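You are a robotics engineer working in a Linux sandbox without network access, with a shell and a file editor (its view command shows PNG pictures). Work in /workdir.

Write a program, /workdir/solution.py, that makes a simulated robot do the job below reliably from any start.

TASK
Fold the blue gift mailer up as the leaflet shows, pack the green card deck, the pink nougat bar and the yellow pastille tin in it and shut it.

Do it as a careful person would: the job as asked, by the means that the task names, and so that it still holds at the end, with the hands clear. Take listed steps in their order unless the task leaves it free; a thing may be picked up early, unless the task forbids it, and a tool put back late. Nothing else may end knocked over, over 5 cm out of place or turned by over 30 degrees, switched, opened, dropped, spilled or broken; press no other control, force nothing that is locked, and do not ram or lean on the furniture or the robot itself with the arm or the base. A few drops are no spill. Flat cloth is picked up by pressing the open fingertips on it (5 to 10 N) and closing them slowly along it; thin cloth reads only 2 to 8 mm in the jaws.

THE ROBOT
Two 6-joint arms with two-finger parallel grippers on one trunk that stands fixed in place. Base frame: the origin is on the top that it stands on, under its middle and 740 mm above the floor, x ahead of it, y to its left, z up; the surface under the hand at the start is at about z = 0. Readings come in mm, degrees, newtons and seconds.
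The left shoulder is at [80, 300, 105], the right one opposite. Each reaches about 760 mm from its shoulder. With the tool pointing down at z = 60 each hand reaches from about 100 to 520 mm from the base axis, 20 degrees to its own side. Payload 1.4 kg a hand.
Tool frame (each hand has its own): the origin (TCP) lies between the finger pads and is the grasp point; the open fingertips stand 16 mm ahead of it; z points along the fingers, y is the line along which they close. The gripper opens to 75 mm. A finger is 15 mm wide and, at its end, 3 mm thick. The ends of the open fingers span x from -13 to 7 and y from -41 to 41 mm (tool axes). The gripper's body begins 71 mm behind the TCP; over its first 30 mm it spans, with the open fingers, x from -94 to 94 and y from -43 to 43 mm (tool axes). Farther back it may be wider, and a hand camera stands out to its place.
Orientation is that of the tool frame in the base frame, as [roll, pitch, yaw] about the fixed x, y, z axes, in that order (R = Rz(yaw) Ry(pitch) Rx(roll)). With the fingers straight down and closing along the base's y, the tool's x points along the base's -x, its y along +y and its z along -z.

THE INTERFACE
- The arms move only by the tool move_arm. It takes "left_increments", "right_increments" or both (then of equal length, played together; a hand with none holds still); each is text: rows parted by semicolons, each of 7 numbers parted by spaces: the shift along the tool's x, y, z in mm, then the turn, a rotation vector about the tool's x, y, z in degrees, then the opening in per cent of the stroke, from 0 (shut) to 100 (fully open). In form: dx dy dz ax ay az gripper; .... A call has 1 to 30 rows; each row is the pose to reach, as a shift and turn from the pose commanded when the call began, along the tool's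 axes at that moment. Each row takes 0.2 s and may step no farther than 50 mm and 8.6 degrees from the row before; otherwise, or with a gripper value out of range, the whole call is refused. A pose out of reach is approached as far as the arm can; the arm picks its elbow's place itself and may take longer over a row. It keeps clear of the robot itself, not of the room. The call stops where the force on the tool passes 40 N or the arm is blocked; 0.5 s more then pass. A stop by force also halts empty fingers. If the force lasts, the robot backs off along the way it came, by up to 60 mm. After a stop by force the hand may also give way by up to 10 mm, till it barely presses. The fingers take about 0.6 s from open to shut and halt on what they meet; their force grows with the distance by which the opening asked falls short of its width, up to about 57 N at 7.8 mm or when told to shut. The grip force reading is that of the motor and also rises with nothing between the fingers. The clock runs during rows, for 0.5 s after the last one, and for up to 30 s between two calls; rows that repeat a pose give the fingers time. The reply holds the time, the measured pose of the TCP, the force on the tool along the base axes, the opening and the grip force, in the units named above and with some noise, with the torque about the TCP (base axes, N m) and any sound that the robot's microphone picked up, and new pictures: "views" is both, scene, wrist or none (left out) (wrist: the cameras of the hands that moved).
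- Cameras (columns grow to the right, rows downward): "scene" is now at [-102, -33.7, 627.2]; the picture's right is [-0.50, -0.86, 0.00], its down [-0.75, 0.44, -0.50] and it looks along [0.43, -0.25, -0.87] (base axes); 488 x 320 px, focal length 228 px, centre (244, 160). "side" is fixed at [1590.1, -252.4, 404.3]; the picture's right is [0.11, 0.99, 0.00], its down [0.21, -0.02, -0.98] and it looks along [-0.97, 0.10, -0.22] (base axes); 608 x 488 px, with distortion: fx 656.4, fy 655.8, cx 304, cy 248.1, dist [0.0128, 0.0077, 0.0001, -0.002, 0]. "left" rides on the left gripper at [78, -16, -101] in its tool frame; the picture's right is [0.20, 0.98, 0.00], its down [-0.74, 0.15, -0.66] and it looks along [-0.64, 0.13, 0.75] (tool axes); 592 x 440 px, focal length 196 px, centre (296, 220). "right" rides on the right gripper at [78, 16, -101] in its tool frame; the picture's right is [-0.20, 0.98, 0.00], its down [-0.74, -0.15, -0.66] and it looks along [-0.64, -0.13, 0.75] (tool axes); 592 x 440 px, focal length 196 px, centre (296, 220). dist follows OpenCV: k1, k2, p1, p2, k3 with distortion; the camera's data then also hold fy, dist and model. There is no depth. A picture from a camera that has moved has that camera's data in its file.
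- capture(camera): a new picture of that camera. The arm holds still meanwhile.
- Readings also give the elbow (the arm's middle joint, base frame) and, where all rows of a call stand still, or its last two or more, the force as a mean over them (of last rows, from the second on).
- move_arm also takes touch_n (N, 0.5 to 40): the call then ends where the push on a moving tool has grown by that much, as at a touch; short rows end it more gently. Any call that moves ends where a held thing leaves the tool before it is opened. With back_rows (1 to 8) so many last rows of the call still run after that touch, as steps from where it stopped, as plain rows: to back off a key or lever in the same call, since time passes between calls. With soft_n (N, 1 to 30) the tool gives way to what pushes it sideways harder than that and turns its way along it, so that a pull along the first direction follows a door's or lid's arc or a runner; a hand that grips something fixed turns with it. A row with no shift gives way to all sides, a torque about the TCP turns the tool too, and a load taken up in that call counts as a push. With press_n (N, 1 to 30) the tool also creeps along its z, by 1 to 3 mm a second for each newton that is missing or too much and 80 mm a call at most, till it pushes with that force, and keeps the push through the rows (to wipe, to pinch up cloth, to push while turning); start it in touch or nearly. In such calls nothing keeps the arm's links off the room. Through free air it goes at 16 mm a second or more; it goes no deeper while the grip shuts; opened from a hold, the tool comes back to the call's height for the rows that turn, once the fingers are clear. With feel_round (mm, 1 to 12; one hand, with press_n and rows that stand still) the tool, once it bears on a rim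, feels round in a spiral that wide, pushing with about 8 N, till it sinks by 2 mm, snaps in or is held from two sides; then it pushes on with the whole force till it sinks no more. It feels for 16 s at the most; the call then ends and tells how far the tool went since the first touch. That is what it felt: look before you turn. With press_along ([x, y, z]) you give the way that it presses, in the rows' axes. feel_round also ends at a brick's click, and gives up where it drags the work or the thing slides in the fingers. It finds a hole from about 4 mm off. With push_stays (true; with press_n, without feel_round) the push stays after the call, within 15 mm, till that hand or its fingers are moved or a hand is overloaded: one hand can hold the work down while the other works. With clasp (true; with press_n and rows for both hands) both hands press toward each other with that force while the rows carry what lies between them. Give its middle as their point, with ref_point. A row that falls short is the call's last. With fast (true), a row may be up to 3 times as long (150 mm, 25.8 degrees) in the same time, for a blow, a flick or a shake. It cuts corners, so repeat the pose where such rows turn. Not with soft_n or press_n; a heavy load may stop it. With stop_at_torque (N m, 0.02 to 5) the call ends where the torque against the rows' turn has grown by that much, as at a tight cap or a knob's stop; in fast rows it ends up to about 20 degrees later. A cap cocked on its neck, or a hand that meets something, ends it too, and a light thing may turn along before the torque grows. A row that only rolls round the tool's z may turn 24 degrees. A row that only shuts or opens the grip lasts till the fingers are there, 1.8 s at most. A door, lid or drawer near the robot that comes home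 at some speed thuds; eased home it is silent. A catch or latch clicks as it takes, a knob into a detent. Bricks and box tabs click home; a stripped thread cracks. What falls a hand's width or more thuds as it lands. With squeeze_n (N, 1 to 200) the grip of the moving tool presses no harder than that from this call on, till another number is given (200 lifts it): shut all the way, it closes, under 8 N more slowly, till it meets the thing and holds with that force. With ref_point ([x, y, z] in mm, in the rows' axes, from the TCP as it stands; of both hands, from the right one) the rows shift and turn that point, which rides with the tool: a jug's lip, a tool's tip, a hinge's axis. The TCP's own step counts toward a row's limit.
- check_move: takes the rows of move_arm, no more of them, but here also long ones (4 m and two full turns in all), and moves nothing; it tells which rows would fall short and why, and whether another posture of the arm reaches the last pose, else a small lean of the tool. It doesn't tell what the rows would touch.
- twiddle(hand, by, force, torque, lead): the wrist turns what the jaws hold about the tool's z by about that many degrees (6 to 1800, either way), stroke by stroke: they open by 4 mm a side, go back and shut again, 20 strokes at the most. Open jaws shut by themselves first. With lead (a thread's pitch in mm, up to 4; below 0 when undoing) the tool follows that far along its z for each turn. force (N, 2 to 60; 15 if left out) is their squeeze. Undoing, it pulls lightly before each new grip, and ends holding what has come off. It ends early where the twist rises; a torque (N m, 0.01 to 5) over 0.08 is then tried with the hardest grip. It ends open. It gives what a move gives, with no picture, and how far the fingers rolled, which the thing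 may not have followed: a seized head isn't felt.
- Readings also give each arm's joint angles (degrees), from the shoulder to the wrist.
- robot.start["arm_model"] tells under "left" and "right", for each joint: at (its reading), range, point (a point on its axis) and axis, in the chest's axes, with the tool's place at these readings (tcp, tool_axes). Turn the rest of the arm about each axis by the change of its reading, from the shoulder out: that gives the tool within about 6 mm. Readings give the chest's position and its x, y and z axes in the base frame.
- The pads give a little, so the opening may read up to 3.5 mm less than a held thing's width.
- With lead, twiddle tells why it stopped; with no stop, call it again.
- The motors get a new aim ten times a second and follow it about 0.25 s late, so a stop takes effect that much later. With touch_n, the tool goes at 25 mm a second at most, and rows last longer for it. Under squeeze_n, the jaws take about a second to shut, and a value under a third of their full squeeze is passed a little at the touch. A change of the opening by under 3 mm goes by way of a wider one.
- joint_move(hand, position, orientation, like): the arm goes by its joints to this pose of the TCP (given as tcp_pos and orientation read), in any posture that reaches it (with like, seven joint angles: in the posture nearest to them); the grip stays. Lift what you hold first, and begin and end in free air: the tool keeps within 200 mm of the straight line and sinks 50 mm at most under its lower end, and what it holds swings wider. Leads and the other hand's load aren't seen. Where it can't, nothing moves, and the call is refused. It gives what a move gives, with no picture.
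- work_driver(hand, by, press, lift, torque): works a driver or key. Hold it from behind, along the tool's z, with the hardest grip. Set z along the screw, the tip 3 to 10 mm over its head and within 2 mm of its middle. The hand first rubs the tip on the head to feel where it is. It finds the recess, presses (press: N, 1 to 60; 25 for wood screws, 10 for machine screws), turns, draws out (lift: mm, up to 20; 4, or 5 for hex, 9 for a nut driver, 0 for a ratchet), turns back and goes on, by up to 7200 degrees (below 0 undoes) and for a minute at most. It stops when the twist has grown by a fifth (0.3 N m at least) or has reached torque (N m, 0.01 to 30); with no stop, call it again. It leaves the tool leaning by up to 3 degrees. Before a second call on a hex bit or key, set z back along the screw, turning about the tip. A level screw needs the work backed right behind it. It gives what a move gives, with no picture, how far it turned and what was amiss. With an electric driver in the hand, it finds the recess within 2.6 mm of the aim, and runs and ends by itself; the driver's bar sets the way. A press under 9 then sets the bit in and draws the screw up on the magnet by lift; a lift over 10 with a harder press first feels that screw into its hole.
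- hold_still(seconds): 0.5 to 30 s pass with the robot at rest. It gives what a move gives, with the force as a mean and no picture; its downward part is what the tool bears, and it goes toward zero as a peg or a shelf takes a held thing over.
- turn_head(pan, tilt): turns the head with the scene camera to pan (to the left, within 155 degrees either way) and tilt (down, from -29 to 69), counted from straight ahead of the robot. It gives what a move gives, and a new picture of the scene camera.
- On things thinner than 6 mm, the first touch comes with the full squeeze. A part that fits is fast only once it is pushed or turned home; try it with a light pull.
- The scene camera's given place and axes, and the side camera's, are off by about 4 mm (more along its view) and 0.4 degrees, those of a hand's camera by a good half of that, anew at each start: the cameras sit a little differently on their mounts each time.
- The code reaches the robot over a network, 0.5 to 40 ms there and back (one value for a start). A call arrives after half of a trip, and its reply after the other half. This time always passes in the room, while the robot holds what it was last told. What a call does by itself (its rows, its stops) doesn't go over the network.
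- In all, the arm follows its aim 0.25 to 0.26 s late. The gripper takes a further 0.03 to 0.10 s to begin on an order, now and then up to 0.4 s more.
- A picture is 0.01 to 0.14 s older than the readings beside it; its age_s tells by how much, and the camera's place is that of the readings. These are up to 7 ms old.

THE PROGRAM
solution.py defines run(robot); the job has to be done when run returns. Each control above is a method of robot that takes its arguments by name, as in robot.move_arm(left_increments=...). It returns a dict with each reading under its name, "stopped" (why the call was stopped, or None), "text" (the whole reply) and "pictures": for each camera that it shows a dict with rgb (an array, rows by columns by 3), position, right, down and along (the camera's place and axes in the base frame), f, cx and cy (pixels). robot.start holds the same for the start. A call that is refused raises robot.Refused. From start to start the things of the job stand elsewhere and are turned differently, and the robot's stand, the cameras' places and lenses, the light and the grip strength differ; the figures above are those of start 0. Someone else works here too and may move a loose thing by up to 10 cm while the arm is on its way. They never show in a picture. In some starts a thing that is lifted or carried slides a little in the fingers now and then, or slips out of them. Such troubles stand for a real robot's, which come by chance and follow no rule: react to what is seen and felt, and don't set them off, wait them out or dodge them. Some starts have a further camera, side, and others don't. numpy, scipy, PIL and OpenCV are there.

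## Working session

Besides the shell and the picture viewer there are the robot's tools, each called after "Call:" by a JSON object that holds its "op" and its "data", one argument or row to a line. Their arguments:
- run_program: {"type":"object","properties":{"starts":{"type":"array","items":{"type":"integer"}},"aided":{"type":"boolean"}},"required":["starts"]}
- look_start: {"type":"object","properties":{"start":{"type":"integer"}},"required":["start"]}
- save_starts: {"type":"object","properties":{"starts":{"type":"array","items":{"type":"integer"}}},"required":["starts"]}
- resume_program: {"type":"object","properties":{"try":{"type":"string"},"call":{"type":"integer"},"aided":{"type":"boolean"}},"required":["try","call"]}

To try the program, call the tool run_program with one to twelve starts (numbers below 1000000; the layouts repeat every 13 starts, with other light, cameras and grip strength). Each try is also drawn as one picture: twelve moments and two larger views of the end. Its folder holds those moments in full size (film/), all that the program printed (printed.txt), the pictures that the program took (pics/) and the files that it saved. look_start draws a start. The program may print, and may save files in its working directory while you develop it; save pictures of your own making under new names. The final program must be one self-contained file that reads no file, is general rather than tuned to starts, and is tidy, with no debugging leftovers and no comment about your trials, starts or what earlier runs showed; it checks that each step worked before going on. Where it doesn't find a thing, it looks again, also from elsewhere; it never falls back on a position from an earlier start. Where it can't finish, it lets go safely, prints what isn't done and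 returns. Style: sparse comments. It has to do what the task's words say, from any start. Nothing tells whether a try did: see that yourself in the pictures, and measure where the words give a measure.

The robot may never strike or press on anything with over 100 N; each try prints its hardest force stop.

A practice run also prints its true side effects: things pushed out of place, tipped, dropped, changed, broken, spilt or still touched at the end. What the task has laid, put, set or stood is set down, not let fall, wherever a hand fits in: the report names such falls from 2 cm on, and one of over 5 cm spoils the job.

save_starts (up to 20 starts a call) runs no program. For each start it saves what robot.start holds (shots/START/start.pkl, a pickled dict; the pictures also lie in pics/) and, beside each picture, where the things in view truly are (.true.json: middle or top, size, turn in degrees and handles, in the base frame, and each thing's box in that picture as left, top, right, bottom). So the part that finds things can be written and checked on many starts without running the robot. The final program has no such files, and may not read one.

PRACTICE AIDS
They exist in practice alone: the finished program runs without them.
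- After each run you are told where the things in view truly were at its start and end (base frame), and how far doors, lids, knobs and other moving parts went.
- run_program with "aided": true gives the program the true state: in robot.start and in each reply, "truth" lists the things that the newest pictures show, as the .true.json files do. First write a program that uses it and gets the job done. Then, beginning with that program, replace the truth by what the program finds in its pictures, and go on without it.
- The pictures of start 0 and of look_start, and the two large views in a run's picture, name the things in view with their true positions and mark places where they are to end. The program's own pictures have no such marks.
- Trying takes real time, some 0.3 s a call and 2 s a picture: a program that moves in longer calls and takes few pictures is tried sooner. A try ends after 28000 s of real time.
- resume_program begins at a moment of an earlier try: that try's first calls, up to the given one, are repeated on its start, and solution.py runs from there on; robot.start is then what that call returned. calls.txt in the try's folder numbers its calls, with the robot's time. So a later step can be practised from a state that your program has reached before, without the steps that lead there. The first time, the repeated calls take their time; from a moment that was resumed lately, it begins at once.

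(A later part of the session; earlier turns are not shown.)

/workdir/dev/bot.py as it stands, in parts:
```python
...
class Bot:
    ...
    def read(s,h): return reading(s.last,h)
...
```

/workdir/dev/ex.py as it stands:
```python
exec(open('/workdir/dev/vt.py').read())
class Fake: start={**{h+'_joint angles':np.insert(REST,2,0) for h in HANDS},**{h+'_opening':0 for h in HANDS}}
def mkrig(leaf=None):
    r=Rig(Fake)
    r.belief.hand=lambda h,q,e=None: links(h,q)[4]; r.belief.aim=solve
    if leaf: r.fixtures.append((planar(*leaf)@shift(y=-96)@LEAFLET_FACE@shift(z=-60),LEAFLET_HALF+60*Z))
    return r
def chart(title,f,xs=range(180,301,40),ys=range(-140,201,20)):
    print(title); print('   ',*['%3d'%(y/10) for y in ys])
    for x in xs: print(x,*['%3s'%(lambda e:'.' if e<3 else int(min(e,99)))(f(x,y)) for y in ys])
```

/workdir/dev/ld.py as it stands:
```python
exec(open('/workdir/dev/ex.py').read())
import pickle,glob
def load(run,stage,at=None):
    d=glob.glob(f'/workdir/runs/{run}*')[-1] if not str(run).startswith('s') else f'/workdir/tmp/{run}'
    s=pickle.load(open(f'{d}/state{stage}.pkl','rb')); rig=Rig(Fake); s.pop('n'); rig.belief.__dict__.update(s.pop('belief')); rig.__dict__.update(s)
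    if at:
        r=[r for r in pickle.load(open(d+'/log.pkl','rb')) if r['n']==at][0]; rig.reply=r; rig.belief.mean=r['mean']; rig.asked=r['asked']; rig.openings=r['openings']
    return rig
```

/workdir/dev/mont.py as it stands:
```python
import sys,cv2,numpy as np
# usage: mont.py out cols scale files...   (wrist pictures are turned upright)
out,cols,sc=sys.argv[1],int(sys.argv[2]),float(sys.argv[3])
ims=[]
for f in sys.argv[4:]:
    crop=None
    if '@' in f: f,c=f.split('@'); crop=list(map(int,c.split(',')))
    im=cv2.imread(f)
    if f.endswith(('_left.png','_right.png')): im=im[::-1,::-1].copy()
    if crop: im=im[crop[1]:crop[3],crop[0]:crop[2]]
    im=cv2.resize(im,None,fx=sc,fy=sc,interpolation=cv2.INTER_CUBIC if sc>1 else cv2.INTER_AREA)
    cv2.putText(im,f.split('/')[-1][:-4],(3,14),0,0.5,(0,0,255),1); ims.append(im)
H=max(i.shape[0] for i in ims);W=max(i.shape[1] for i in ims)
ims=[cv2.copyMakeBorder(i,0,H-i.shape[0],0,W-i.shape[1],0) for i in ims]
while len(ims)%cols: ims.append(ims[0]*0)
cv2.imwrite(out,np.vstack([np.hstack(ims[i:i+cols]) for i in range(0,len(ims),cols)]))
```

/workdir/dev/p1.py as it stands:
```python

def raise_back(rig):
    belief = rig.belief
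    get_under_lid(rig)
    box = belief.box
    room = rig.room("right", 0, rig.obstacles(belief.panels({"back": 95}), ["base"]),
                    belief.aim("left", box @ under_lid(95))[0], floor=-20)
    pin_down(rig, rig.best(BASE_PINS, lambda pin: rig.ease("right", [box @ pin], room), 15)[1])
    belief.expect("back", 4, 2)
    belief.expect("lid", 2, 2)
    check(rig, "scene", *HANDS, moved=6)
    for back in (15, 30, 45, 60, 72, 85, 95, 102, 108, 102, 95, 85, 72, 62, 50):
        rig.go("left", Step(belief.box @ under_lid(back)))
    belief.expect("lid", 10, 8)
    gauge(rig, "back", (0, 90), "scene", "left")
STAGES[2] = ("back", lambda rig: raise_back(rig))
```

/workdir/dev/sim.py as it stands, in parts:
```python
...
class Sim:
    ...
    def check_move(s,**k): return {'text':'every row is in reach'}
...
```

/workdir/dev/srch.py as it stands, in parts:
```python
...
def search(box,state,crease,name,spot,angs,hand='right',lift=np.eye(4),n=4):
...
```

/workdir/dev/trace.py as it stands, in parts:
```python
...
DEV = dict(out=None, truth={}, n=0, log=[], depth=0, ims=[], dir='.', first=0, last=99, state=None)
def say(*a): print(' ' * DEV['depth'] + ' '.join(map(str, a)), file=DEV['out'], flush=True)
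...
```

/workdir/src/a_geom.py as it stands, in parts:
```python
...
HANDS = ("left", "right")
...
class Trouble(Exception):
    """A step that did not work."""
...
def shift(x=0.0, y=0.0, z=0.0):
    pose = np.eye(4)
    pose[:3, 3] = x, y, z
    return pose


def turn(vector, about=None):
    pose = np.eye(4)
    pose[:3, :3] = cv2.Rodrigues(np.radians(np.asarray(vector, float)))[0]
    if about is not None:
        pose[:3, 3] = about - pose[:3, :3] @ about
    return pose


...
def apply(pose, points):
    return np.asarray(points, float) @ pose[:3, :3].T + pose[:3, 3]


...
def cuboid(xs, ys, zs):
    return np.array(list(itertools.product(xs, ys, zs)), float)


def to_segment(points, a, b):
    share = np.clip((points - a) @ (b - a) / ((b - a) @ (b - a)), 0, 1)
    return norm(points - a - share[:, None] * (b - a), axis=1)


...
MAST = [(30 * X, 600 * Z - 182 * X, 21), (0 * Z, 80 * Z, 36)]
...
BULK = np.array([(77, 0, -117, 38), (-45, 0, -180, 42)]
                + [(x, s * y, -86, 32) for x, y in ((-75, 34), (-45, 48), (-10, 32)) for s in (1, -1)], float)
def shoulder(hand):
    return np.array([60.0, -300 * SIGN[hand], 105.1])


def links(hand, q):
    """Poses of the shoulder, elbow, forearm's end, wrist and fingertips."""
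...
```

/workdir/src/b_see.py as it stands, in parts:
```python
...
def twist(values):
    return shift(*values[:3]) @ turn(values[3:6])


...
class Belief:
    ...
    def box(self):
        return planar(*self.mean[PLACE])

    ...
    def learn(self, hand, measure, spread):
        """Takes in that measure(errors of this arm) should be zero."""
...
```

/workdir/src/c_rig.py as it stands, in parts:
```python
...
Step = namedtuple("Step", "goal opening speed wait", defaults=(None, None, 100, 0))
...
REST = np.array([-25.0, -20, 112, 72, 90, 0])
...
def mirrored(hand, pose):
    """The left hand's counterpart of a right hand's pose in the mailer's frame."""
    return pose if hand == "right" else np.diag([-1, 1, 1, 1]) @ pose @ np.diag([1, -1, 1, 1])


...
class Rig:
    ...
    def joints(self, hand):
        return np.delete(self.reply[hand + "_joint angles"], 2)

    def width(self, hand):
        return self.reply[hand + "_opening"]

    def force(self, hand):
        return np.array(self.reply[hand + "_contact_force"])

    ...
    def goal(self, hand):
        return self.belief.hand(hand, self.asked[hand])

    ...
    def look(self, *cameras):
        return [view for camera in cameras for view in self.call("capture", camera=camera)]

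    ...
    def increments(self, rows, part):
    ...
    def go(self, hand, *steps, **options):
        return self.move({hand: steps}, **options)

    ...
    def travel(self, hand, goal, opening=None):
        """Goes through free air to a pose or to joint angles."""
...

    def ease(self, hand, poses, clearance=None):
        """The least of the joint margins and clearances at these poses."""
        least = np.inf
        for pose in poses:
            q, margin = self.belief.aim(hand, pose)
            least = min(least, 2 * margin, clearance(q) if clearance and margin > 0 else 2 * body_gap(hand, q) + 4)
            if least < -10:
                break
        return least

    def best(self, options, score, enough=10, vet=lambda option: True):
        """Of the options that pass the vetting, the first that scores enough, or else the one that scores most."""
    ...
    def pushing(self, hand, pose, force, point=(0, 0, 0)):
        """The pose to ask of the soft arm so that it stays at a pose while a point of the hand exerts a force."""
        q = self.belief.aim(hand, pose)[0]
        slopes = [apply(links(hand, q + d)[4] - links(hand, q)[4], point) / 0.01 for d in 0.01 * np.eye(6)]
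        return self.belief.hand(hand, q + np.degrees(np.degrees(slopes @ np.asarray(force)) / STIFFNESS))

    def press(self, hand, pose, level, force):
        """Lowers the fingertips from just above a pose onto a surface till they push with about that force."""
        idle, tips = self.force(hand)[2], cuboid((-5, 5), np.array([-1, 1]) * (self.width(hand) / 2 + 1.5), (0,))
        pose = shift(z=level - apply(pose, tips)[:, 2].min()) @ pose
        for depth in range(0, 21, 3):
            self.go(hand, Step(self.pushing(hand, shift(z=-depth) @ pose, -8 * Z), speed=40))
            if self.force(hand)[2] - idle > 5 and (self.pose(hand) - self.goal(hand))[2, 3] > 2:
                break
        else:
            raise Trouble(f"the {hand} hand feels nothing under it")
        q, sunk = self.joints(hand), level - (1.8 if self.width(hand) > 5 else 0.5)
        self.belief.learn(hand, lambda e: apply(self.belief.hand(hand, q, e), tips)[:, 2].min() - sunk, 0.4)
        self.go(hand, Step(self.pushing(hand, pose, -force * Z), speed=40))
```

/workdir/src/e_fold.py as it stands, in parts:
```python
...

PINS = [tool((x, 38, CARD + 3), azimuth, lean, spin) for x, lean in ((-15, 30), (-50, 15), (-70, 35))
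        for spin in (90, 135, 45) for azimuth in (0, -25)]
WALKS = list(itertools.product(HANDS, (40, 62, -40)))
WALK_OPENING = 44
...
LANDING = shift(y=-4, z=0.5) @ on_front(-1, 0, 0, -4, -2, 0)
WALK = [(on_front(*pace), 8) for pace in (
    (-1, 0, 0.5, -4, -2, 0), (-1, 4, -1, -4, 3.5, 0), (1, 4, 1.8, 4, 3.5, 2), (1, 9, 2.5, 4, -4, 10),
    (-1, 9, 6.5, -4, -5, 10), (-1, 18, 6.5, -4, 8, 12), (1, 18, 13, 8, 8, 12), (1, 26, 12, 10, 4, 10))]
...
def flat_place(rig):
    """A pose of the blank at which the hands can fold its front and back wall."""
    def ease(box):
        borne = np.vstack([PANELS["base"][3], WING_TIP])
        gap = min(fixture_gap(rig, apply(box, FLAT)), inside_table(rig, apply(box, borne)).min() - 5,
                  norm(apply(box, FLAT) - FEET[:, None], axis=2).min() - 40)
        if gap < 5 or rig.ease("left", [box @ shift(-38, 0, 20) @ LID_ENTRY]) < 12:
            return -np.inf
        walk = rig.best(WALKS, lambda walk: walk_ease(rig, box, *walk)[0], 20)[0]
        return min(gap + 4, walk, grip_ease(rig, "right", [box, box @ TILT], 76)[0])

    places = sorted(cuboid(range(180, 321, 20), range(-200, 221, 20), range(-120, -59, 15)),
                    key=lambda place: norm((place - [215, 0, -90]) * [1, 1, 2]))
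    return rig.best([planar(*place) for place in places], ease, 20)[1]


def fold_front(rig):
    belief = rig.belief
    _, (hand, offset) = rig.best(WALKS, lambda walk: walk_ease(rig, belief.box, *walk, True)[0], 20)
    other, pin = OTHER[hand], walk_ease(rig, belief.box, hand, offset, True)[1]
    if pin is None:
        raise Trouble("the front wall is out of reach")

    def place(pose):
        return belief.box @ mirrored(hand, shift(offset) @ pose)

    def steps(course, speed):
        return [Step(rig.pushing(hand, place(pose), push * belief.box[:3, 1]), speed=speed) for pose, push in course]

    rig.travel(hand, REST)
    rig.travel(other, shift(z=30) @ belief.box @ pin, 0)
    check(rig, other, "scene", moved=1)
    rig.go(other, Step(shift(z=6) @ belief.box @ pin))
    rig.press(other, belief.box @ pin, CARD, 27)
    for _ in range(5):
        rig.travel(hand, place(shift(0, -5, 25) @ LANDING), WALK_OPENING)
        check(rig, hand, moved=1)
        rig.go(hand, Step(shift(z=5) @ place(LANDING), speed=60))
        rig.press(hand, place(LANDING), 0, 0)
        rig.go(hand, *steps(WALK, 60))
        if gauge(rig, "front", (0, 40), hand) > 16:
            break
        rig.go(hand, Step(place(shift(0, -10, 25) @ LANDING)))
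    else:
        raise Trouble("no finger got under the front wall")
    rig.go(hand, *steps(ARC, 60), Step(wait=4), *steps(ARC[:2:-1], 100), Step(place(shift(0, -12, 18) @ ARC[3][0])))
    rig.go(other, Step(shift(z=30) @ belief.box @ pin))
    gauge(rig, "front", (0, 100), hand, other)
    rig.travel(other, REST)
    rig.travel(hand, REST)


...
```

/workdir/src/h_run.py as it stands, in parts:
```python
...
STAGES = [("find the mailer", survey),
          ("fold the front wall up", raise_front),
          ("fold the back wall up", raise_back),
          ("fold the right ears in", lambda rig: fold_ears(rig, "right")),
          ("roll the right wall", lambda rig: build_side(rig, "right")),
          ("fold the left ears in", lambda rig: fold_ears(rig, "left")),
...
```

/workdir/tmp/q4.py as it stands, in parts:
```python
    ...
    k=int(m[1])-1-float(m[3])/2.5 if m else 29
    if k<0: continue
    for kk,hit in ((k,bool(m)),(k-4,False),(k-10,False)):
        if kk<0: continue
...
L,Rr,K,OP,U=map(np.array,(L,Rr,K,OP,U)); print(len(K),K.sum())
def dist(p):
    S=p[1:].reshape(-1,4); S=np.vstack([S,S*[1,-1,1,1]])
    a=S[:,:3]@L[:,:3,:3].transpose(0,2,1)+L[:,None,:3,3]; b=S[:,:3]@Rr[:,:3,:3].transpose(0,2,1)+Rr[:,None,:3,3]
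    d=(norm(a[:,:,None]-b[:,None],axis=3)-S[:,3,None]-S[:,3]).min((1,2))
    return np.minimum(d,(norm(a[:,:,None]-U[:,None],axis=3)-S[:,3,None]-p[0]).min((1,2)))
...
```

```bash
cd /workdir && ./so 027 1 200 170 | awk '/== 2/{f=1} f||!/^ *m /' | tail -62
```

```text
== 1 fold the front wall up
> flat_place call 30 t49
< flat_place [180. 100. 0. -90.]
> slide [180. 100. 0. -90.] call 30 t49
 > pick green card deck (left) call 30 t49
 < pick (left,[0. 0. 4. -180.])
 > set_down left [420. 290. 4. 120.] 50 16 call 34 t65
 < set_down True
 > pick yellow pastille tin (right) call 38 t73
 < pick (right,[0. 0. 4. -180.])
 > set_down right [80. -470. 4. -180.] 50 16 call 44 t86
 < set_down True
 veto 49 left right row 11: the arm would meet the other arm; short by 78.0 mm and 7.0 deg
 fit 56 lr 0.96 box [185.4 54. -111.5] err [1.4 2. 0.5] z2 t0
 fit 65 slr 0.97 box [185.5 93.5 -96.5] err [0.5 3.5 0.5] z2 t0
 fit 72 lr 0.98 box [185.5 92.4 -96.5] err [0.5 2.4 0.5] z2 t0
 fit 83 slr 0.97 box [185.1 97.3 -93.2] err [0.1 3.3 0.8] z2 t0
 fit 90 lr 0.98 box [184.7 97. -93.2] err [-0.3 3. 0.8] z2 t0
 fit 100 slr 0.98 box [184.3 98.1 -92.8] err [-0.7 3.1 0.2] z2 t0
> fold_front call 100 t148
 veto 101 right left row 5: the arm would meet the other arm; short by 20.0 mm and 6.0 degr
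 veto 102 right left row 4: the arm would meet the other arm; short by 9.0 mm and 2.0 degre
 veto 103 right left row 5: the arm would meet the other arm; short by 16.0 mm and 6.0 degr
 veto 104 right left row 4: the arm would meet the other arm; short by 7.0 mm and 2.0 degre
 veto 106 right left row 4: the arm would meet the other arm; short by 8.0 mm and 3.0 degre
 veto 107 right left row 4: the arm would meet the other arm; short by 10.0 mm and 2.0 degr
 veto 108 right left row 4: the arm would meet the other arm; short by 10.0 mm and 1.0 degr
 veto 109 right left row 4: the arm would meet the other arm; short by 4.0 mm and 2.0 degre
 veto 110 right left row 4: the arm would meet the other arm; short by 8.0 mm and 3.0 degre
 veto 111 right left row 4: the arm would meet the other arm; short by 7.0 mm and 2.0 degre
 veto 112 right left row 4: the arm would meet the other arm; short by 8.0 mm and 1.0 degre
 veto 113 right left row 4: the arm would meet the other arm; short by 8.0 mm and 1.0 degre
 veto 114 right left row 4: the arm would meet the other arm; short by 8.0 mm and 4.0 degre
 veto 117 right left row 5: the arm would meet the other arm; short by 20.0 mm and 6.0 degr
 veto 118 right left row 4: the arm would meet the other arm; short by 9.0 mm and 2.0 degre
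 veto 119 right left row 5: the arm would meet the other arm; short by 16.0 mm and 6.0 degr
 veto 120 right left row 4: the arm would meet the other arm; short by 7.0 mm and 2.0 degre
 fit 127 rs 0.99 box [184.4 98.3 -92.8] err [-0.6 3.3 0.2] z2 t0
 fit 133 l 0.93 box [183.8 98.7 -92.8] err [-1.2 1.7 0.2] z2 t0
 fit 138 l 0.98 box [187.8 100.9 -94.8] err [-1.2 0.9 0.2] z2 t0
 fit 142 l 0.93 box [188. 101.5 -94.9] err [-1. 1.5 0.1] z2 t0
 !! 147 {'left hand out of reach, approached as far as the arm can': "row 5 (row 5: the arm would meet the robot's body; short by 1.0 mm and 4.0 degrees)"}
FAILED ['run:1662', 'raise_front:1321', 'fold_front:1306', 'go:800', 'move:796'] Trouble('a move ended early: out of reach')
end t178.7 {} box [188.1 101.5 -94.9] err [-4.9 -0.5 2.1] z2 t0
items ([423.0, 284.0, 8.0], -60.0, 0) ([229.0, -412.0, 8.0], 85.0, 0) ([73.0, -467.0, 8.0], 0.0, 0)
```

```bash
cd /workdir && ./so 027 1 200 170 | grep "^ *m \(5[7-9]\|6[0-2]\|7[7-9]\|80\|1[2-4][0-9]\) "; rm -f tmp/a.png; python dev/mont.py tmp/a.png 3 0.7 runs/027_start3/ov_133_l.jpg runs/027_start3/ov_138_l.jpg $(ls runs/027_start3/film/* | tail -1)
```

```text
 m 57 t109 l d[0 1 3] F[3 0 8] o0.0 | 184 52 2 -112 0
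 m 58 t110 l d[-1 1 3] F[-2 2 6] o0.0 | 184 52 2 -112 0
 m 59 t111 r d[0 0 3] F[0 -1 7] o0.0 | 184 52 2 -112 0
 m 60 t112 r d[0 1 1] F[0 0 5] o0.0 | 184 52 2 -112 0
 m 61 t116 l d[12 -13 4] F[2 -3 6] o0.0 r d[-10 -8 1] F[-3 -3 6] o0.0 | 186 90 2 -97 0
 m 62 t118 l d[1 0 -1] F[-1 0 -1] o0.0 r d[-1 2 0] F[1 0 0] o0.0 | 185 90 2 -97 0
 m 77 t127 r d[-1 0 3] F[0 3 15] o0.0 | 185 90 2 -97 0
 m 78 t128 r d[0 0 1] F[0 0 7] o0.0 | 185 90 2 -97 0
 m 79 t132 l d[12 -15 5] F[1 -3 8] o0.0 r d[-9 -3 1] F[-2 0 7] o0.0 | 185 94 2 -94 0
 m 80 t133 l d[-2 -2 0] F[1 0 -1] o0.0 r d[0 0 -1] F[-1 1 -1] o0.0 | 185 94 2 -94 0
 m 123 t152 l d[0 1 -1] F[0 0 0] o0.0 | 185 95 2 -93 0
 m 125 t154 r d[0 0 0] F[-1 0 1] o0.0 | 185 95 2 -93 0
 m 128 t155 r d[0 -1 0] F[-1 0 1] o0.0 | 185 95 2 -93 0
 m 129 t157 r d[-1 4 7] F[0 -3 7] o0.0 | 185 97 2 -93 0
 m 130 t158 r d[-7 21 22] F[-2 -7 22] o0.0 | 185 97 2 -93 0
 m 132 t164 l d[1 -1 2] F[0 -1 0] o44.4 | 185 97 2 -93 0
 m 134 t165 l d[0 0 1] F[-1 1 1] o44.4 | 185 97 2 -93 0
 m 135 t166 l d[1 0 4] F[-1 2 16] o44.2 | 185 97 2 -93 0
 m 136 t167 l d[0 2 1] F[-1 0 -1] o44.4 | 185 97 2 -93 0
 m 137 t171 l d[0 0 0] F[0 0 0] o44.4 | 189 100 2 -95 0
 m 139 t173 l d[0 0 0] F[0 2 -1] o44.4 | 189 100 2 -95 0
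 m 141 t174 l d[1 0 0] F[0 -1 0] o44.4 | 189 100 2 -95 0
 m 143 t175 l d[0 0 1] F[-1 1 2] o44.4 | 189 100 2 -95 0
 m 144 t176 l d[1 -3 1] F[-1 -1 6] o44.4 | 189 100 2 -95 0
 m 145 t176 l d[1 -3 3] F[-2 0 16] o44.2 | 189 100 2 -95 0
 m 146 t177 l d[0 -1 0] F[0 0 0] o44.4 | 189 100 2 -95 0
 m 147 t179 l d[-5 -1 -19] F[-1 -1 2] o44.4 | 193 102 2 -97 0
```

View /workdir/tmp/a.png

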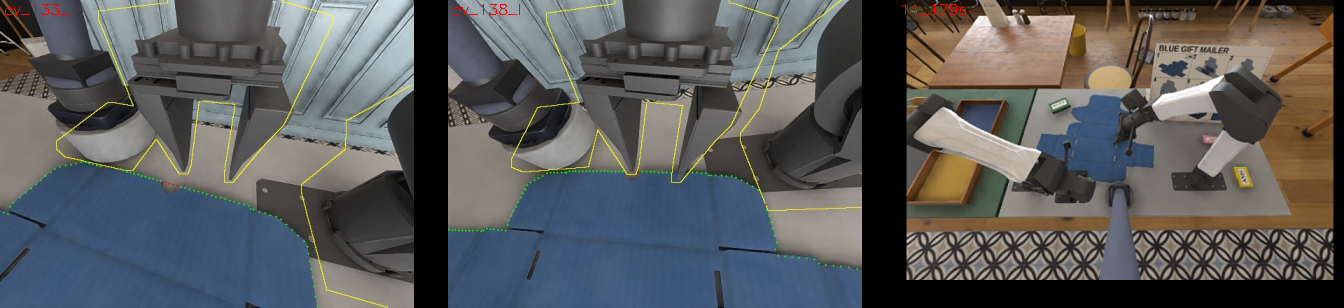

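```bash
cd /workdir && cat > dev/p2.py <<'E'

def probe(rig):
    belief=rig.belief; hand="left"; box=belief.box
    loc=mirrored(hand,inv(box)@rig.pose(hand)); offset=min((40,62,-40),key=lambda o:abs((shift(o)@LANDING)[0,3]-loc[0,3])); say(offset,rig.asked)
    def place(pose): return box @ mirrored(hand, shift(offset) @ pose)
    def tips(): say('  tips',apply(mirrored(hand,inv(box)@rig.pose(hand)),[(5,-23,0),(5,23,0)]).ravel(), DEV['truth']['front']['now'])
    rig.look(hand); tips()
    for pose,push in WALK[:4]:
        rig.go(hand,Step(rig.pushing(hand, place(pose), push * box[:3, 1]), speed=60)); v,=rig.look(hand); tips()
        say('  want',apply(shift(offset)@pose,[(5,-23,0),(5,23,0)]).ravel())
        cv2.imwrite('w_%d.png'%DEV['n'],cv2.resize(v.rgb[::-1,::-1,::-1][200:300,220:410],None,fx=3,fy=3,interpolation=cv2.INTER_CUBIC))
STAGES[1]=("probe",probe)
E
./mk 1 1 027_start3 at=136 x=dev/p2.py moves=1
```

```text
resume at call 136
```

Call:
{"op": "resume_program", "data": {
  "try": "027_start3",
  "call": 136,
  "aided": true
}}

```text
start 3: the program ran to its end; ended at 171 s after 9 calls; force stops 0; side effects: gift box is still touched; picture: runs/028_start3/film.png
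truly, at the start (base frame, mm): blue gift mailer middle [184.0, 52.0, 2.0], turned -112.0 degrees; green card deck middle [422.0, 190.0, 8.0], turned 55.0 degrees; blue gift mailer inside top [188.0, 50.0, 3.0], turned -112.0 degrees; pink nougat bar middle [229.0, -412.0, 8.0], turned 85.0 degrees; yellow pastille tin middle [254.0, -214.0, 8.0], turned 125.0 degrees; mailer leaflet middle [428.0, -342.0, 133.0], turned -94.0 degrees; blue gift mailer left inner wall middle [262.0, 246.0, 2.0], turned to 0.0 degrees (shut 90.0, open 0.0); blue gift mailer left wall top middle [248.0, 209.0, 2.0], turned to 0.0 degrees (shut 90.0, open 0.0); blue gift mailer right lid wing middle [309.0, -116.0, 2.0], turned to 0.0 degrees (shut 90.0, open 0.0); blue gift mailer left back ear middle [309.0, 124.0, 2.0], turned to 0.0 degrees (shut 90.0, open 0.0); blue gift mailer left outer wall middle [233.0, 172.0, 2.0], turned to -0.0 degrees (shut 90.0, open 0.0); blue gift mailer left lid wing middle [391.0, 86.0, 2.0], turned to 0.0 degrees (shut 90.0, open 0.0); blue gift mailer right back ear middle [224.0, -87.0, 2.0], turned to 0.0 degrees (shut 90.0, open 0.0); blue gift mailer right inner wall middle [106.0, -142.0, 2.0], turned to 0.0 degrees (shut 90.0, open 0.0); blue gift mailer right wall top middle [121.0, -106.0, 2.0], turned to 0.0 degrees (shut 90.0, open 0.0); blue gift mailer left front ear middle [144.0, 191.0, 2.0], turned to -0.0 degrees (shut 90.0, open 0.0)
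truly, at the end (base frame, mm): blue gift mailer middle [189.0, 99.0, 2.0], turned -95.0 degrees; green card deck middle [423.0, 284.0, 8.0], turned -60.0 degrees; blue gift mailer inside top [193.0, 99.0, 3.0], turned -95.0 degrees; pink nougat bar middle [229.0, -412.0, 8.0], turned 85.0 degrees; yellow pastille tin middle [73.0, -467.0, 8.0], turned 0.0 degrees; blue gift mailer front wall middle [99.0, 108.0, 2.0], turned to 0.0 degrees (shut 90.0, open 0.0); blue gift mailer right back ear middle [267.0, -22.0, 2.0], turned to 0.1 degrees (shut 90.0, open 0.0); blue gift mailer right outer wall middle [177.0, -30.0, 2.0], turned to 0.0 degrees (shut 90.0, open 0.0); blue gift mailer left front ear middle [110.0, 221.0, 2.0], turned to 0.0 degrees (shut 90.0, open 0.0); blue gift mailer right wall top middle [174.0, -70.0, 2.0], turned to -0.1 degrees (shut 90.0, open 0.0); blue gift mailer back wall middle [279.0, 91.0, 2.0], turned to 0.0 degrees (shut 90.0, open 0.0); blue gift mailer right front ear middle [90.0, -6.0, 2.0], turned to 0.0 degrees (shut 90.0, open 0.0); blue gift mailer right inner wall middle [170.0, -109.0, 2.0], turned to 0.1 degrees (shut 90.0, open 0.0); blue gift mailer right lid wing middle [357.0, -25.0, 2.0], turned to 0.1 degrees (shut 90.0, open 0.0); blue gift mailer lid middle [368.0, 83.0, 2.0], turned to -0.0 degrees (shut 90.0, open 0.0); blue gift mailer left outer wall middle [200.0, 229.0, 2.0], turned to 0.1 degrees (shut 90.0, open 0.0)
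truly, parts that move: blue gift mailer left inner wall turns from 90 (shut) to 0 (open) degrees: 0 at the start, 0 to 0 on the way, -0 at the end; blue gift mailer left wall top turns from 90 (shut) to 0 (open) degrees: 0 at the start, 0 to 0 on the way, 0 at the end; blue gift mailer right lid wing turns from 90 (shut) to 0 (open) degrees: 0 at the start, 0 to 0.1 on the way, 0.1 at the end; blue gift mailer left back ear turns from 90 (shut) to 0 (open) degrees: 0 at the start, 0 to 0.1 on the way, 0.1 at the end; blue gift mailer left outer wall turns from 90 (shut) to 0 (open) degrees: -0 at the start, -0 to 0.1 on the way, 0.1 at the end; blue gift mailer left lid wing turns from 90 (shut) to 0 (open) degrees: 0 at the start, 0 to 0 on the way, -0 at the end; blue gift mailer right back ear turns from 90 (shut) to 0 (open) degrees: 0 at the start, 0 to 0.1 on the way, 0.1 at the end; blue gift mailer right inner wall turns from 90 (shut) to 0 (open) degrees: 0 at the start, 0 to 0.1 on the way, 0.1 at the end
[ WARN:0@229.935] global loadsave.cpp:1063 imwrite_ Unsupported depth image for selected encoder is fallbacked to CV_8U.
```

```bash
cd /workdir && ./so 028 1 30; rm -f tmp/a.png; python dev/mont.py tmp/a.png 2 0.8 runs/028*/w_*.png
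```

```text
== 1 probe
40 {'left': array([111. , -17.7, 142.9, 53.4, 87.7, -65.9]), 'right': array([45.6, 11.2, 130.3, 18.8, 76.1, 51. ])}
 tips [18.1 -132.1 1.2 63.9 -135.5 2.9] 0.0
m 138 t168 l d[-2 0 1] F[-1 0 0] o44.4 | 189 99 2 -95 0
 tips [16.1 -114.3 4.5 62. -117.4 5.2] 0.0
 want [17. -127. -0.5 62.9 -130.2 1.1]
m 140 t169 l d[-1 0 1] F[-1 -1 0] o44.4 | 189 99 2 -95 0
 tips [16.5 -112.5 11.6 62.3 -115.7 8.1] 0.0
 want [17.1 -126.9 6.1 62.9 -130.1 3.3]
m 142 t170 l d[-1 0 0] F[1 1 -1] o44.4 | 189 99 2 -95 0
 tips [16. -115.8 11. 61.8 -112.8 7.8] 0.0
 want [17.1 -130.1 6.1 62.9 -126.9 3.3]
m 144 t171 l d[-1 0 0] F[1 1 0] o44.4 | 189 99 2 -95 0
 tips [15.7 -116.5 11.8 61.5 -113.4 14.5] 0.0
 want [17.4 -129.1 5.8 63.1 -125.9 9. ]
== done 1 call 145 t171 cpu0
ALL DONE
end t170.8 {} box [184.4 98.9 -92.9] err [-4.6 -0.1 2.1] z2 t0
items ([423.0, 284.0, 8.0], -60.0, 0) ([229.0, -412.0, 8.0], 85.0, 0) ([73.0, -467.0, 8.0], 0.0, 0)
```

View /workdir/tmp/a.png

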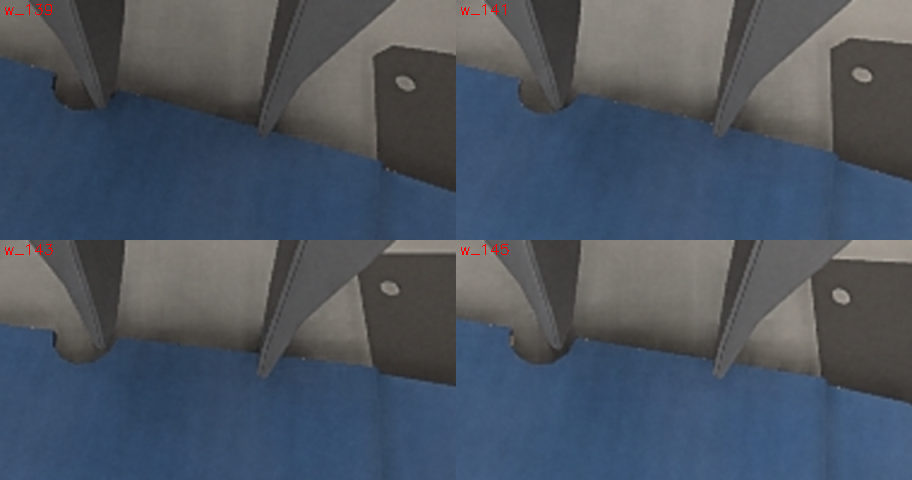

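```bash
cd /workdir && python - <<'E'
p='src/e_fold.py'; s=open(p).read()
s=s.replace('((-15, 30), (-50, 15), (-70, 35))','((-15, 30), (-35, 20), (-35, 40))').replace('(40, 62, -40))','(42, 62, -42))')
s=s.replace('''    belief = rig.belief
    _, (hand, offset) = rig.best(WALKS''','''    belief = rig.belief
    rig.rest()
    _, (hand, offset) = rig.best(WALKS''')
s=s.replace('''    rig.travel(hand, REST)
    rig.travel(other, shift(z=30)''','''    rig.travel(other, shift(z=30)''')
s=s.replace('''    def steps(course, speed):
        return [Step(rig.pushing(hand, place(pose), push * belief.box[:3, 1]), speed=speed) for pose, push in course]''','''    def steps(course, speed, down=0):
        return [Step(rig.pushing(hand, place(pose), push * belief.box[:3, 1] - down * Z), speed=speed)
                for pose, push in course]''')
s=s.replace('''        rig.press(hand, place(LANDING), 0, 0)
        rig.go(hand, *steps(WALK, 60))''','''        rig.touch(hand, place(LANDING), 0)
        rig.go(hand, *steps(WALK[:1], 60, 9), *steps(WALK[:1], 15), *steps(WALK[1:], 60))''')
s=s.replace('''    rig.travel(other, REST)
    rig.travel(hand, REST)
''','''    rig.rest()
''')
s=s.replace('range(180, 321, 20), range(-200','range(220, 321, 20), range(-200')
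open(p,'w').write(s)
p='src/c_rig.py'; s=open(p).read()
a=s.index('    def press(self')
s=s[:a]+'''    def touch(self, hand, pose, level):
        """Lowers the fingertips from just above a pose onto a surface at a known level. Returns the pose on it."""
        idle, tips = self.force(hand)[2], cuboid((-5, 5), np.array([-1, 1]) * (self.width(hand) / 2 + 1.5), (0,))
        pose = shift(z=level - apply(pose, tips)[:, 2].min()) @ pose
        for depth in range(0, 21, 3):
            self.go(hand, Step(self.pushing(hand, shift(z=-depth) @ pose, -8 * Z), speed=40))
            if self.force(hand)[2] - idle > 5 and (self.pose(hand) - self.goal(hand))[2, 3] > 2:
                break
        else:
            raise Trouble(f"the {hand} hand feels nothing under it")
        q, sunk = self.joints(hand), level - (1.8 if self.width(hand) > 5 else 0.5)
        self.belief.learn(hand, lambda e: apply(self.belief.hand(hand, q, e), tips)[:, 2].min() - sunk, 0.4)
        return pose

    def press(self, hand, pose, level, force):
        """Pushes straight down on a surface with about that force."""
        pose = self.touch(hand, pose, level)
        self.go(hand, Step(self.pushing(hand, pose, -force * Z), speed=40))
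        if force > 15:
            self.go(hand, Step(self.pushing(hand, pose, self.force(hand) * [0.8, 0.8, 0] - force * Z), speed=40))
'''
s=s.replace('''    def ease(self, hand''','''    def rest(self):
        for hand in sorted(HANDS, key=lambda hand: self.asked[hand][1]):
            self.travel(hand, REST)

    def ease(self, hand''')
open(p,'w').write(s)
E
./rs 3 1 1 >/dev/null; ./so 3 1 3; ./mk 1 2 027_start3 x=dev/p1.py moves=1
```

```text
ALL DONE
end t135.3 {} box [241.8 179.8 -91.4] t0 F 73/72
items ([423.8, 389.2, 8.1], -0.4, 0) ([229.0, -412.0, 8.0], 85.0, 0) ([37.3, -471.1, 8.0], -0.4, 0)
resume at call 30
```

Call:
{"op": "resume_program", "data": {
  "try": "027_start3",
  "call": 30,
  "aided": true
}}

```text
start 3: the program ran to its end; ended at 170 s after 88 calls; force stops 0; side effects: gift box is still touched; picture: runs/029_start3/film.png
truly, at the start (base frame, mm): blue gift mailer middle [184.0, 52.0, 2.0], turned -112.0 degrees; green card deck middle [422.0, 190.0, 8.0], turned 55.0 degrees; blue gift mailer inside top [188.0, 50.0, 3.0], turned -112.0 degrees; pink nougat bar middle [229.0, -412.0, 8.0], turned 85.0 degrees; yellow pastille tin middle [254.0, -214.0, 8.0], turned 125.0 degrees; mailer leaflet middle [428.0, -342.0, 133.0], turned -94.0 degrees; blue gift mailer left inner wall middle [262.0, 246.0, 2.0], turned to 0.0 degrees (shut 90.0, open 0.0); blue gift mailer left wall top middle [248.0, 209.0, 2.0], turned to 0.0 degrees (shut 90.0, open 0.0); blue gift mailer right lid wing middle [309.0, -116.0, 2.0], turned to 0.0 degrees (shut 90.0, open 0.0); blue gift mailer left back ear middle [309.0, 124.0, 2.0], turned to 0.0 degrees (shut 90.0, open 0.0); blue gift mailer left outer wall middle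 [233.0, 172.0, 2.0], turned to -0.0 degrees (shut 90.0, open 0.0); blue gift mailer left lid wing middle [391.0, 86.0, 2.0], turned to 0.0 degrees (shut 90.0, open 0.0); blue gift mailer right back ear middle [224.0, -87.0, 2.0], turned to 0.0 degrees (shut 90.0, open 0.0); blue gift mailer right inner wall middle [106.0, -142.0, 2.0], turned to 0.0 degrees (shut 90.0, open 0.0); blue gift mailer right wall top middle [121.0, -106.0, 2.0], turned to 0.0 degrees (shut 90.0, open 0.0); blue gift mailer left front ear middle [144.0, 191.0, 2.0], turned to -0.0 degrees (shut 90.0, open 0.0)
truly, at the end (base frame, mm): blue gift mailer middle [247.0, 137.0, 2.0], turned -78.0 degrees; green card deck middle [444.0, 365.0, 8.0], turned -30.0 degrees; blue gift mailer inside top [251.0, 138.0, 3.0], turned -78.0 degrees; pink nougat bar middle [229.0, -412.0, 8.0], turned 85.0 degrees; yellow pastille tin middle [73.0, -467.0, 8.0], turned 0.0 degrees; blue gift mailer back wall middle [335.0, 156.0, 2.0], turned to 0.0 degrees (shut 90.0, open 0.0); blue gift mailer front wall middle [158.0, 119.0, 2.0], turned to 0.1 degrees (shut 90.0, open 0.0); blue gift mailer left front ear middle [136.0, 231.0, 2.0], turned to 0.0 degrees (shut 90.0, open 0.0); blue gift mailer right back ear middle [357.0, 44.0, 2.0], turned to 0.1 degrees (shut 90.0, open 0.0); blue gift mailer right outer wall middle [273.0, 10.0, 2.0], turned to 0.1 degrees (shut 90.0, open 0.0); blue gift mailer lid middle [422.0, 174.0, 2.0], turned to -0.0 degrees (shut 90.0, open 0.0); blue gift mailer left back ear middle [311.0, 267.0, 2.0], turned to 0.1 degrees (shut 90.0, open 0.0); blue gift mailer right wall top middle [281.0, -29.0, 2.0], turned to 0.3 degrees (shut 90.0, open 0.0); blue gift mailer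 left outer wall middle [220.0, 265.0, 2.0], turned to 0.0 degrees (shut 90.0, open 0.0); blue gift mailer right front ear middle [182.0, 8.0, 2.0], turned to 0.1 degrees (shut 90.0, open 0.0); blue gift mailer right lid wing middle [444.0, 67.0, 2.0], turned to 0.1 degrees (shut 90.0, open 0.0)
truly, parts that move: blue gift mailer left inner wall turns from 90 (shut) to 0 (open) degrees: 0 at the start, 0 to 0 on the way, 0 at the end; blue gift mailer left wall top turns from 90 (shut) to 0 (open) degrees: 0 at the start, 0 to 0 on the way, 0 at the end; blue gift mailer right lid wing turns from 90 (shut) to 0 (open) degrees: 0 at the start, 0 to 0.1 on the way, 0.1 at the end; blue gift mailer left back ear turns from 90 (shut) to 0 (open) degrees: 0 at the start, 0 to 0.1 on the way, 0.1 at the end; blue gift mailer left outer wall turns from 90 (shut) to 0 (open) degrees: -0 at the start, -0 to -0 on the way, 0 at the end; blue gift mailer left lid wing turns from 90 (shut) to 0 (open) degrees: 0 at the start, 0 to 0 on the way, 0 at the end; blue gift mailer right back ear turns from 90 (shut) to 0 (open) degrees: 0 at the start, 0 to 0.1 on the way, 0.1 at the end; blue gift mailer right inner wall turns from 90 (shut) to 0 (open) degrees: 0 at the start, 0 to 0 on the way, -0 at the end
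failed
```

```bash
cd /workdir && ./so 029 1 200 170 | awk '/fold_front/{f=1} f||!/^ *m /' | tail -72
```

```text
== 1 fold the front wall up
> flat_place call 30 t49
< flat_place [240. 140. 0. -75.]
> slide [240. 140. 0. -75.] call 30 t49
 > pick green card deck (left) call 30 t49
 < pick (left,[0. 0. 4. -180.])
 > set_down left [440. 370. 4. 150.] 50 16 call 34 t62
 < set_down True
 > pick yellow pastille tin (right) call 38 t68
 < pick (right,[0. 0. 4. -180.])
 > set_down right [80. -470. 4. -180.] 50 16 call 44 t81
 < set_down True
 veto 49 left right row 11: the arm would meet the other arm; short by 78.0 mm and 7.0 deg
 fit 56 lr 0.96 box [185.3 54. -111.6] err [1.3 2. 0.4] z2 t0
 fit 66 slr 0.81 box [244.9 128.7 -91.2] err [-1.1 5.7 0.8] z2 t0
 fit 73 lr 0.93 box [244.9 127.2 -91.4] err [-1.1 4.2 0.6] z2 t0
 fit 82 slr 0.97 box [247.2 139. -79.2] err [-0.8 4. 0.8] z2 t0
 fit 89 lr 0.93 box [246.4 139.2 -79.1] err [-1.6 4.2 0.9] z2 t0
 fit 98 slr 0.97 box [244.4 141. -77.6] err [-1.6 4. 0.4] z2 t0
> fold_front call 98 t142
 m 100 t146 r d[0 0 1] F[2 0 2] o0.0 | 246 137 2 -78 0
 m 102 t148 l d[2 -1 0] F[1 0 1] o0.0 | 246 137 2 -78 0
 m 106 t153 r d[2 -1 1] F[-2 -2 0] o0.0 | 246 137 2 -78 0
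 fit 108 rs 0.99 box [244.9 141.1 -77.5] err [-1.1 4.1 0.5] z2 t0
 m 109 t154 r d[0 -2 2] F[0 0 0] o0.0 | 246 137 2 -78 0
 m 110 t155 r d[-2 3 9] F[-1 -5 8] o0.0 | 246 137 2 -78 0
 m 111 t156 r d[-12 18 28] F[0 -4 24] o0.0 | 246 137 2 -78 0
 m 112 t157 r d[-13 22 30] F[-3 -4 23] o0.0 | 246 137 2 -78 0
 m 114 t163 l d[0 1 1] F[0 0 1] o44.4 | 246 137 2 -78 0
 fit 115 l 0.93 box [244.6 140.6 -77.4] err [-1.4 3.6 0.6] z2 t0
 m 116 t164 l d[-1 1 1] F[-1 -1 0] o44.4 | 246 137 2 -78 0
 m 117 t165 l d[0 1 3] F[-2 2 15] o44.2 | 246 137 2 -78 0
 !! 118 {'left hand out of reach, approached as far as the arm can': "row 21 (row 21: the arm would meet the robot's body; short by 5.0 mm and 3.0 degrees)"}
 m 118 t170 l d[-4 -5 -8] F[0 -1 1] o44.4 | 247 137 2 -78 0
FAILED ['run:1673', 'raise_front:1332', 'fold_front:1318', 'go:800', 'move:796'] Trouble('a move ended early: out of reach')
end t170.0 {} box [245.1 140.5 -77.5] err [-1.9 3.5 0.5] z2 t0
items ([444.0, 365.0, 8.0], -30.0, 0) ([229.0, -412.0, 8.0], 85.0, 0) ([73.0, -467.0, 8.0], 0.0, 0)
```

```bash
cd /workdir && cat > tmp/q2.py <<'E'
exec(open('/workdir/dev/ld.py').read())
import re
def parts(hand,q):
    chain = links(hand, q); balls = apply(chain[4], BULK[:, :3])
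    bars = [(chain[0][:3, 3], chain[1][:3, 3], 36), (shoulder(hand) * [1, 1, 0], shoulder(hand), 54), *MAST]
    return ['%d@%d'%((lambda d:(d.min(),d.argmin()))(to_segment(balls, a, b) - BULK[:, 3] - r)) for a, b, r in bars]
for run,n in (('027',147),('029',118)):
    rig=load('027',1); r=[r for r in pickle.load(open(glob.glob(f'runs/{run}*')[0]+'/log.pkl','rb')) if r['n']==n][0]; q=np.delete(r['left_joint angles'],2); print(q,parts('left',q),links('left',q)[4][:3,3])
o=pickle.load(open('runs/024_start3/probe.pkl','rb'))
for qr,op,Q,t in o:
    m=re.search(r'\(row (\d+): ([^;]*)',t)
    if m and 'body' in m[2] and m[1]!='1': q=Q[int(m[1])-1]; print(m[1],q,parts('left',q))
E
python tmp/q2.py; grep -l "check_move" runs/*/calls.txt; ls dev; grep -o '"name": "blue gift mailer front wall"[^}]*' -r runs/029_start3 | head -2
```

```text
[110.1 -26.5 147.5  53.7  93.6 -68.6] ['28@5', '28@5', '49@4', '36@4'] [ 58.4 140.7  12.9]
[106.4 -29.2 150.3  52.9 106.2 -64.6] ['21@5', '21@5', '59@2', '45@2'] [107.4 142.6  21.9]
18 [ 84.5  40.5  64.3  56.5  63.1 -28. ] ['202@0', '300@0', '92@0', '78@0']
7 [ 92.   32.1  81.   43.7  94.4 -65.5] ['222@1', '339@0', '88@5', '75@5']
runs/002_start3/calls.txt
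runs/012_start11/calls.txt
runs/012_start12/calls.txt
runs/012_start4/calls.txt
runs/016_start3/calls.txt
runs/024_start3/calls.txt
runs/026_start3/calls.txt
runs/027_start3/calls.txt
runs/028_start3/calls.txt
runs/029_start3/calls.txt
bot.py
dry.py
e1.py
e10.py
e2.py
e3.py
e4.py
e5.py
e6.py
e7.py
e8.py
e9.py
ex.py
kin.py
ld.py
lib0.py
mont.py
p1.py
p2.py
sim.py
srch.py
t1.py
t2.py
t3.py
t4.py
t5.py
t6.py
t7.py
t8.py
t9.py
trace.py
vis0.py
vt.py
x3.py
```

```bash
cd /workdir && python - <<'E'
s=open('tmp/q4.py').read()
a=s.index('def dist(p)')
s=s[:a].replace("if k<0: continue\n    for","if k<0 or qr[0]<0: continue\n    for")+'''
def boxes(p):
    B=[(shift(p[0],0,p[1]),p[2:5]),(shift(-45,0,p[5]),[p[6],p[6],p[7]])]
    return B
def sat(A,ha,B,hb):
    M=inv(A)@B; R=abs(M[:,:3,:3]); t=M[:,:3,3]; t2=np.einsum('nij,ni->nj',M[:,:3,:3],t)
    return np.maximum((abs(t)-ha-R@hb).max(1),(abs(t2)-hb-R.transpose(0,2,1)@ha).max(1))
def allb(p,T,op):
    o=[(T@b,np.array(h)) for b,h in boxes(p)]
    for s in (1,-1):
        F=T@shift(p[8],s*p[9],p[10]); F[:,:3,3]+=T[:,:3,1]*s*op[:,None]/2
        o.append((F@turn([s*p[11],p[12],s*p[13]]),p[14:17]))
    return o
def dist(p): return np.min([sat(*a,*b) for a in allb(p,L,OP*0) for b in allb(p,Rr,OP)],0)
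def res(p): d=dist(p); return np.where(K,d,np.minimum(d,0))
rng=np.random.default_rng(0); out=[]
for t in range(10):
    p=np.r_[-45,-95,51,43,16,-160,32,50,-30,8,-50,0,40,0,35,10,55]+rng.normal(0,5,17)*(t>0)
    r=least_squares(res,p,loss='soft_l1',f_scale=3,max_nfev=40); out.append((r.cost,r.x))
for c,x in sorted(out,key=lambda a:a[0])[:3]: print(round(c),x.round(),np.percentile(abs(res(x)[K]),[50,80,95]).round(1),res(x).min().round())
'''
exec(s)
E
```

```text
550 60
1758 [ -26. -124.   89.   42.   -6. -237.   52.   41.  -33.    3.  -92.   49.   48.    6.   33.    5.   55.] [ 5.4 16.9 35.3] -20.0
1770 [ -16. -122.  110.   51.  -18. -203.   63.    1.  -32.   38. -105.   -3.   50.   -8.   46.  -14.   32.] [ 6.8 18.7 28.5] -24.0
1807 [ -52. -164.   69.   71.  -20. -114.   36.   30.  -39.   19. -111.   17.   52.   -1.   11.   -6.   98.] [ 5.  14.1 30.3] -26.0
```

```bash
cd /workdir && cp runs/027_start3/state1.pkl runs/029_start3/ && cat > dev/p2.py <<'E'

def probe(rig):
    import re
    belief=rig.belief; hand="left"; box=belief.box
    loc=mirrored(hand,inv(box)@rig.pose(hand)); offset=min((42,62,-42),key=lambda o:abs((shift(o)@LANDING)[0,3]-loc[0,3])); say(offset,rig.asked)
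    def place(pose): return box @ mirrored(hand, shift(offset) @ pose)
    def tips(): return apply(mirrored(hand,inv(box)@rig.pose(hand)),[(5,-23,0),(5,23,0)]).ravel()
    for amp in (0,.1,.5,2):
        o=[]
        for k in range(12 if amp else 1):
            d=twist(rig.random.normal(0,amp,6))
            rows=rig.rows({hand:[Step(rig.pushing(hand, place(pose)@d, push * box[:3, 1]), speed=60) for pose,push in WALK]})
            t=rig.robot.check_move(**rig.increments(rows,slice(1,31)))["text"]; m=re.search(r'short: row ([\d, ]*)',t); o.append(m[1].replace(', ','.') if m else '-')
        say(amp,len(rows[hand]),*o)
    say(tips())
    for (pose,push),down in zip(WALK[:1]+WALK[:5],[9,0,0,0,0,0]):
        rig.go(hand,Step(rig.pushing(hand, place(pose), push * box[:3, 1]-down*Z), speed=30)); v,=rig.look(hand)
        say('  ',tips(),'want',apply(shift(offset)@pose,[(5,-23,0),(5,23,0)]).ravel(),DEV['truth']['front']['now'])
        cv2.imwrite('w_%d.png'%DEV['n'],cv2.resize(v.rgb[::-1,::-1,::-1][200:300,220:410],None,fx=3,fy=3,interpolation=cv2.INTER_CUBIC).clip(0,255).astype(np.uint8))
STAGES[1]=("probe",probe)
E
./mk 1 1 029_start3 at=117 x=dev/p2.py moves=1
```

```text
resume at call 117
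```

Call:
{"op": "resume_program", "data": {
  "try": "029_start3",
  "call": 117,
  "aided": true
}}

```text
start 3: the program ran to its end; ended at 175 s after 49 calls; force stops 0; side effects: gift box is still touched; gift box front is still touched; picture: runs/030_start3/film.png
truly, at the start (base frame, mm): blue gift mailer middle [184.0, 52.0, 2.0], turned -112.0 degrees; green card deck middle [422.0, 190.0, 8.0], turned 55.0 degrees; blue gift mailer inside top [188.0, 50.0, 3.0], turned -112.0 degrees; pink nougat bar middle [229.0, -412.0, 8.0], turned 85.0 degrees; yellow pastille tin middle [254.0, -214.0, 8.0], turned 125.0 degrees; mailer leaflet middle [428.0, -342.0, 133.0], turned -94.0 degrees; blue gift mailer left inner wall middle [262.0, 246.0, 2.0], turned to 0.0 degrees (shut 90.0, open 0.0); blue gift mailer left wall top middle [248.0, 209.0, 2.0], turned to 0.0 degrees (shut 90.0, open 0.0); blue gift mailer right lid wing middle [309.0, -116.0, 2.0], turned to 0.0 degrees (shut 90.0, open 0.0); blue gift mailer left back ear middle [309.0, 124.0, 2.0], turned to 0.0 degrees (shut 90.0, open 0.0); blue gift mailer left outer wall middle [233.0, 172.0, 2.0], turned to -0.0 degrees (shut 90.0, open 0.0); blue gift mailer left lid wing middle [391.0, 86.0, 2.0], turned to 0.0 degrees (shut 90.0, open 0.0); blue gift mailer right back ear middle [224.0, -87.0, 2.0], turned to 0.0 degrees (shut 90.0, open 0.0); blue gift mailer right inner wall middle [106.0, -142.0, 2.0], turned to 0.0 degrees (shut 90.0, open 0.0); blue gift mailer right wall top middle [121.0, -106.0, 2.0], turned to 0.0 degrees (shut 90.0, open 0.0); blue gift mailer left front ear middle [144.0, 191.0, 2.0], turned to -0.0 degrees (shut 90.0, open 0.0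)
truly, at the end (base frame, mm): blue gift mailer middle [247.0, 137.0, 2.0], turned -78.0 degrees; green card deck middle [444.0, 365.0, 8.0], turned -30.0 degrees; blue gift mailer inside top [251.0, 138.0, 3.0], turned -78.0 degrees; pink nougat bar middle [229.0, -412.0, 8.0], turned 85.0 degrees; yellow pastille tin middle [73.0, -467.0, 8.0], turned 0.0 degrees; blue gift mailer back wall middle [336.0, 156.0, 2.0], turned to 0.0 degrees (shut 90.0, open 0.0); blue gift mailer front wall middle [159.0, 119.0, 6.0], turned to 6.9 degrees (shut 90.0, open 0.0); blue gift mailer left front ear middle [137.0, 231.0, 6.0], turned to 0.0 degrees (shut 90.0, open 0.0); blue gift mailer right back ear middle [357.0, 44.0, 2.0], turned to 0.1 degrees (shut 90.0, open 0.0); blue gift mailer right outer wall middle [273.0, 10.0, 2.0], turned to 0.1 degrees (shut 90.0, open 0.0); blue gift mailer lid middle [423.0, 174.0, 2.0], turned to -0.0 degrees (shut 90.0, open 0.0); blue gift mailer left back ear middle [311.0, 267.0, 2.0], turned to 0.1 degrees (shut 90.0, open 0.0); blue gift mailer right wall top middle [281.0, -29.0, 2.0], turned to 0.3 degrees (shut 90.0, open 0.0); blue gift mailer right front ear middle [183.0, 8.0, 6.0], turned to 0.1 degrees (shut 90.0, open 0.0); blue gift mailer left outer wall middle [221.0, 265.0, 2.0], turned to 0.1 degrees (shut 90.0, open 0.0); blue gift mailer right lid wing middle [444.0, 67.0, 2.0], turned to 0.1 degrees (shut 90.0, open 0.0)
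truly, parts that move: blue gift mailer left inner wall turns from 90 (shut) to 0 (open) degrees: 0 at the start, 0 to 0 on the way, 0 at the end; blue gift mailer left wall top turns from 90 (shut) to 0 (open) degrees: 0 at the start, 0 to 0 on the way, 0 at the end; blue gift mailer right lid wing turns from 90 (shut) to 0 (open) degrees: 0 at the start, 0 to 0.1 on the way, 0.1 at the end; blue gift mailer left back ear turns from 90 (shut) to 0 (open) degrees: 0 at the start, 0 to 0.1 on the way, 0.1 at the end; blue gift mailer left outer wall turns from 90 (shut) to 0 (open) degrees: -0 at the start, -0 to 0.1 on the way, 0.1 at the end; blue gift mailer left lid wing turns from 90 (shut) to 0 (open) degrees: 0 at the start, 0 to 0 on the way, 0 at the end; blue gift mailer right back ear turns from 90 (shut) to 0 (open) degrees: 0 at the start, 0 to 0.1 on the way, 0.1 at the end; blue gift mailer right inner wall turns from 90 (shut) to 0 (open) degrees: 0 at the start, 0 to 0 on the way, -0 at the end
```

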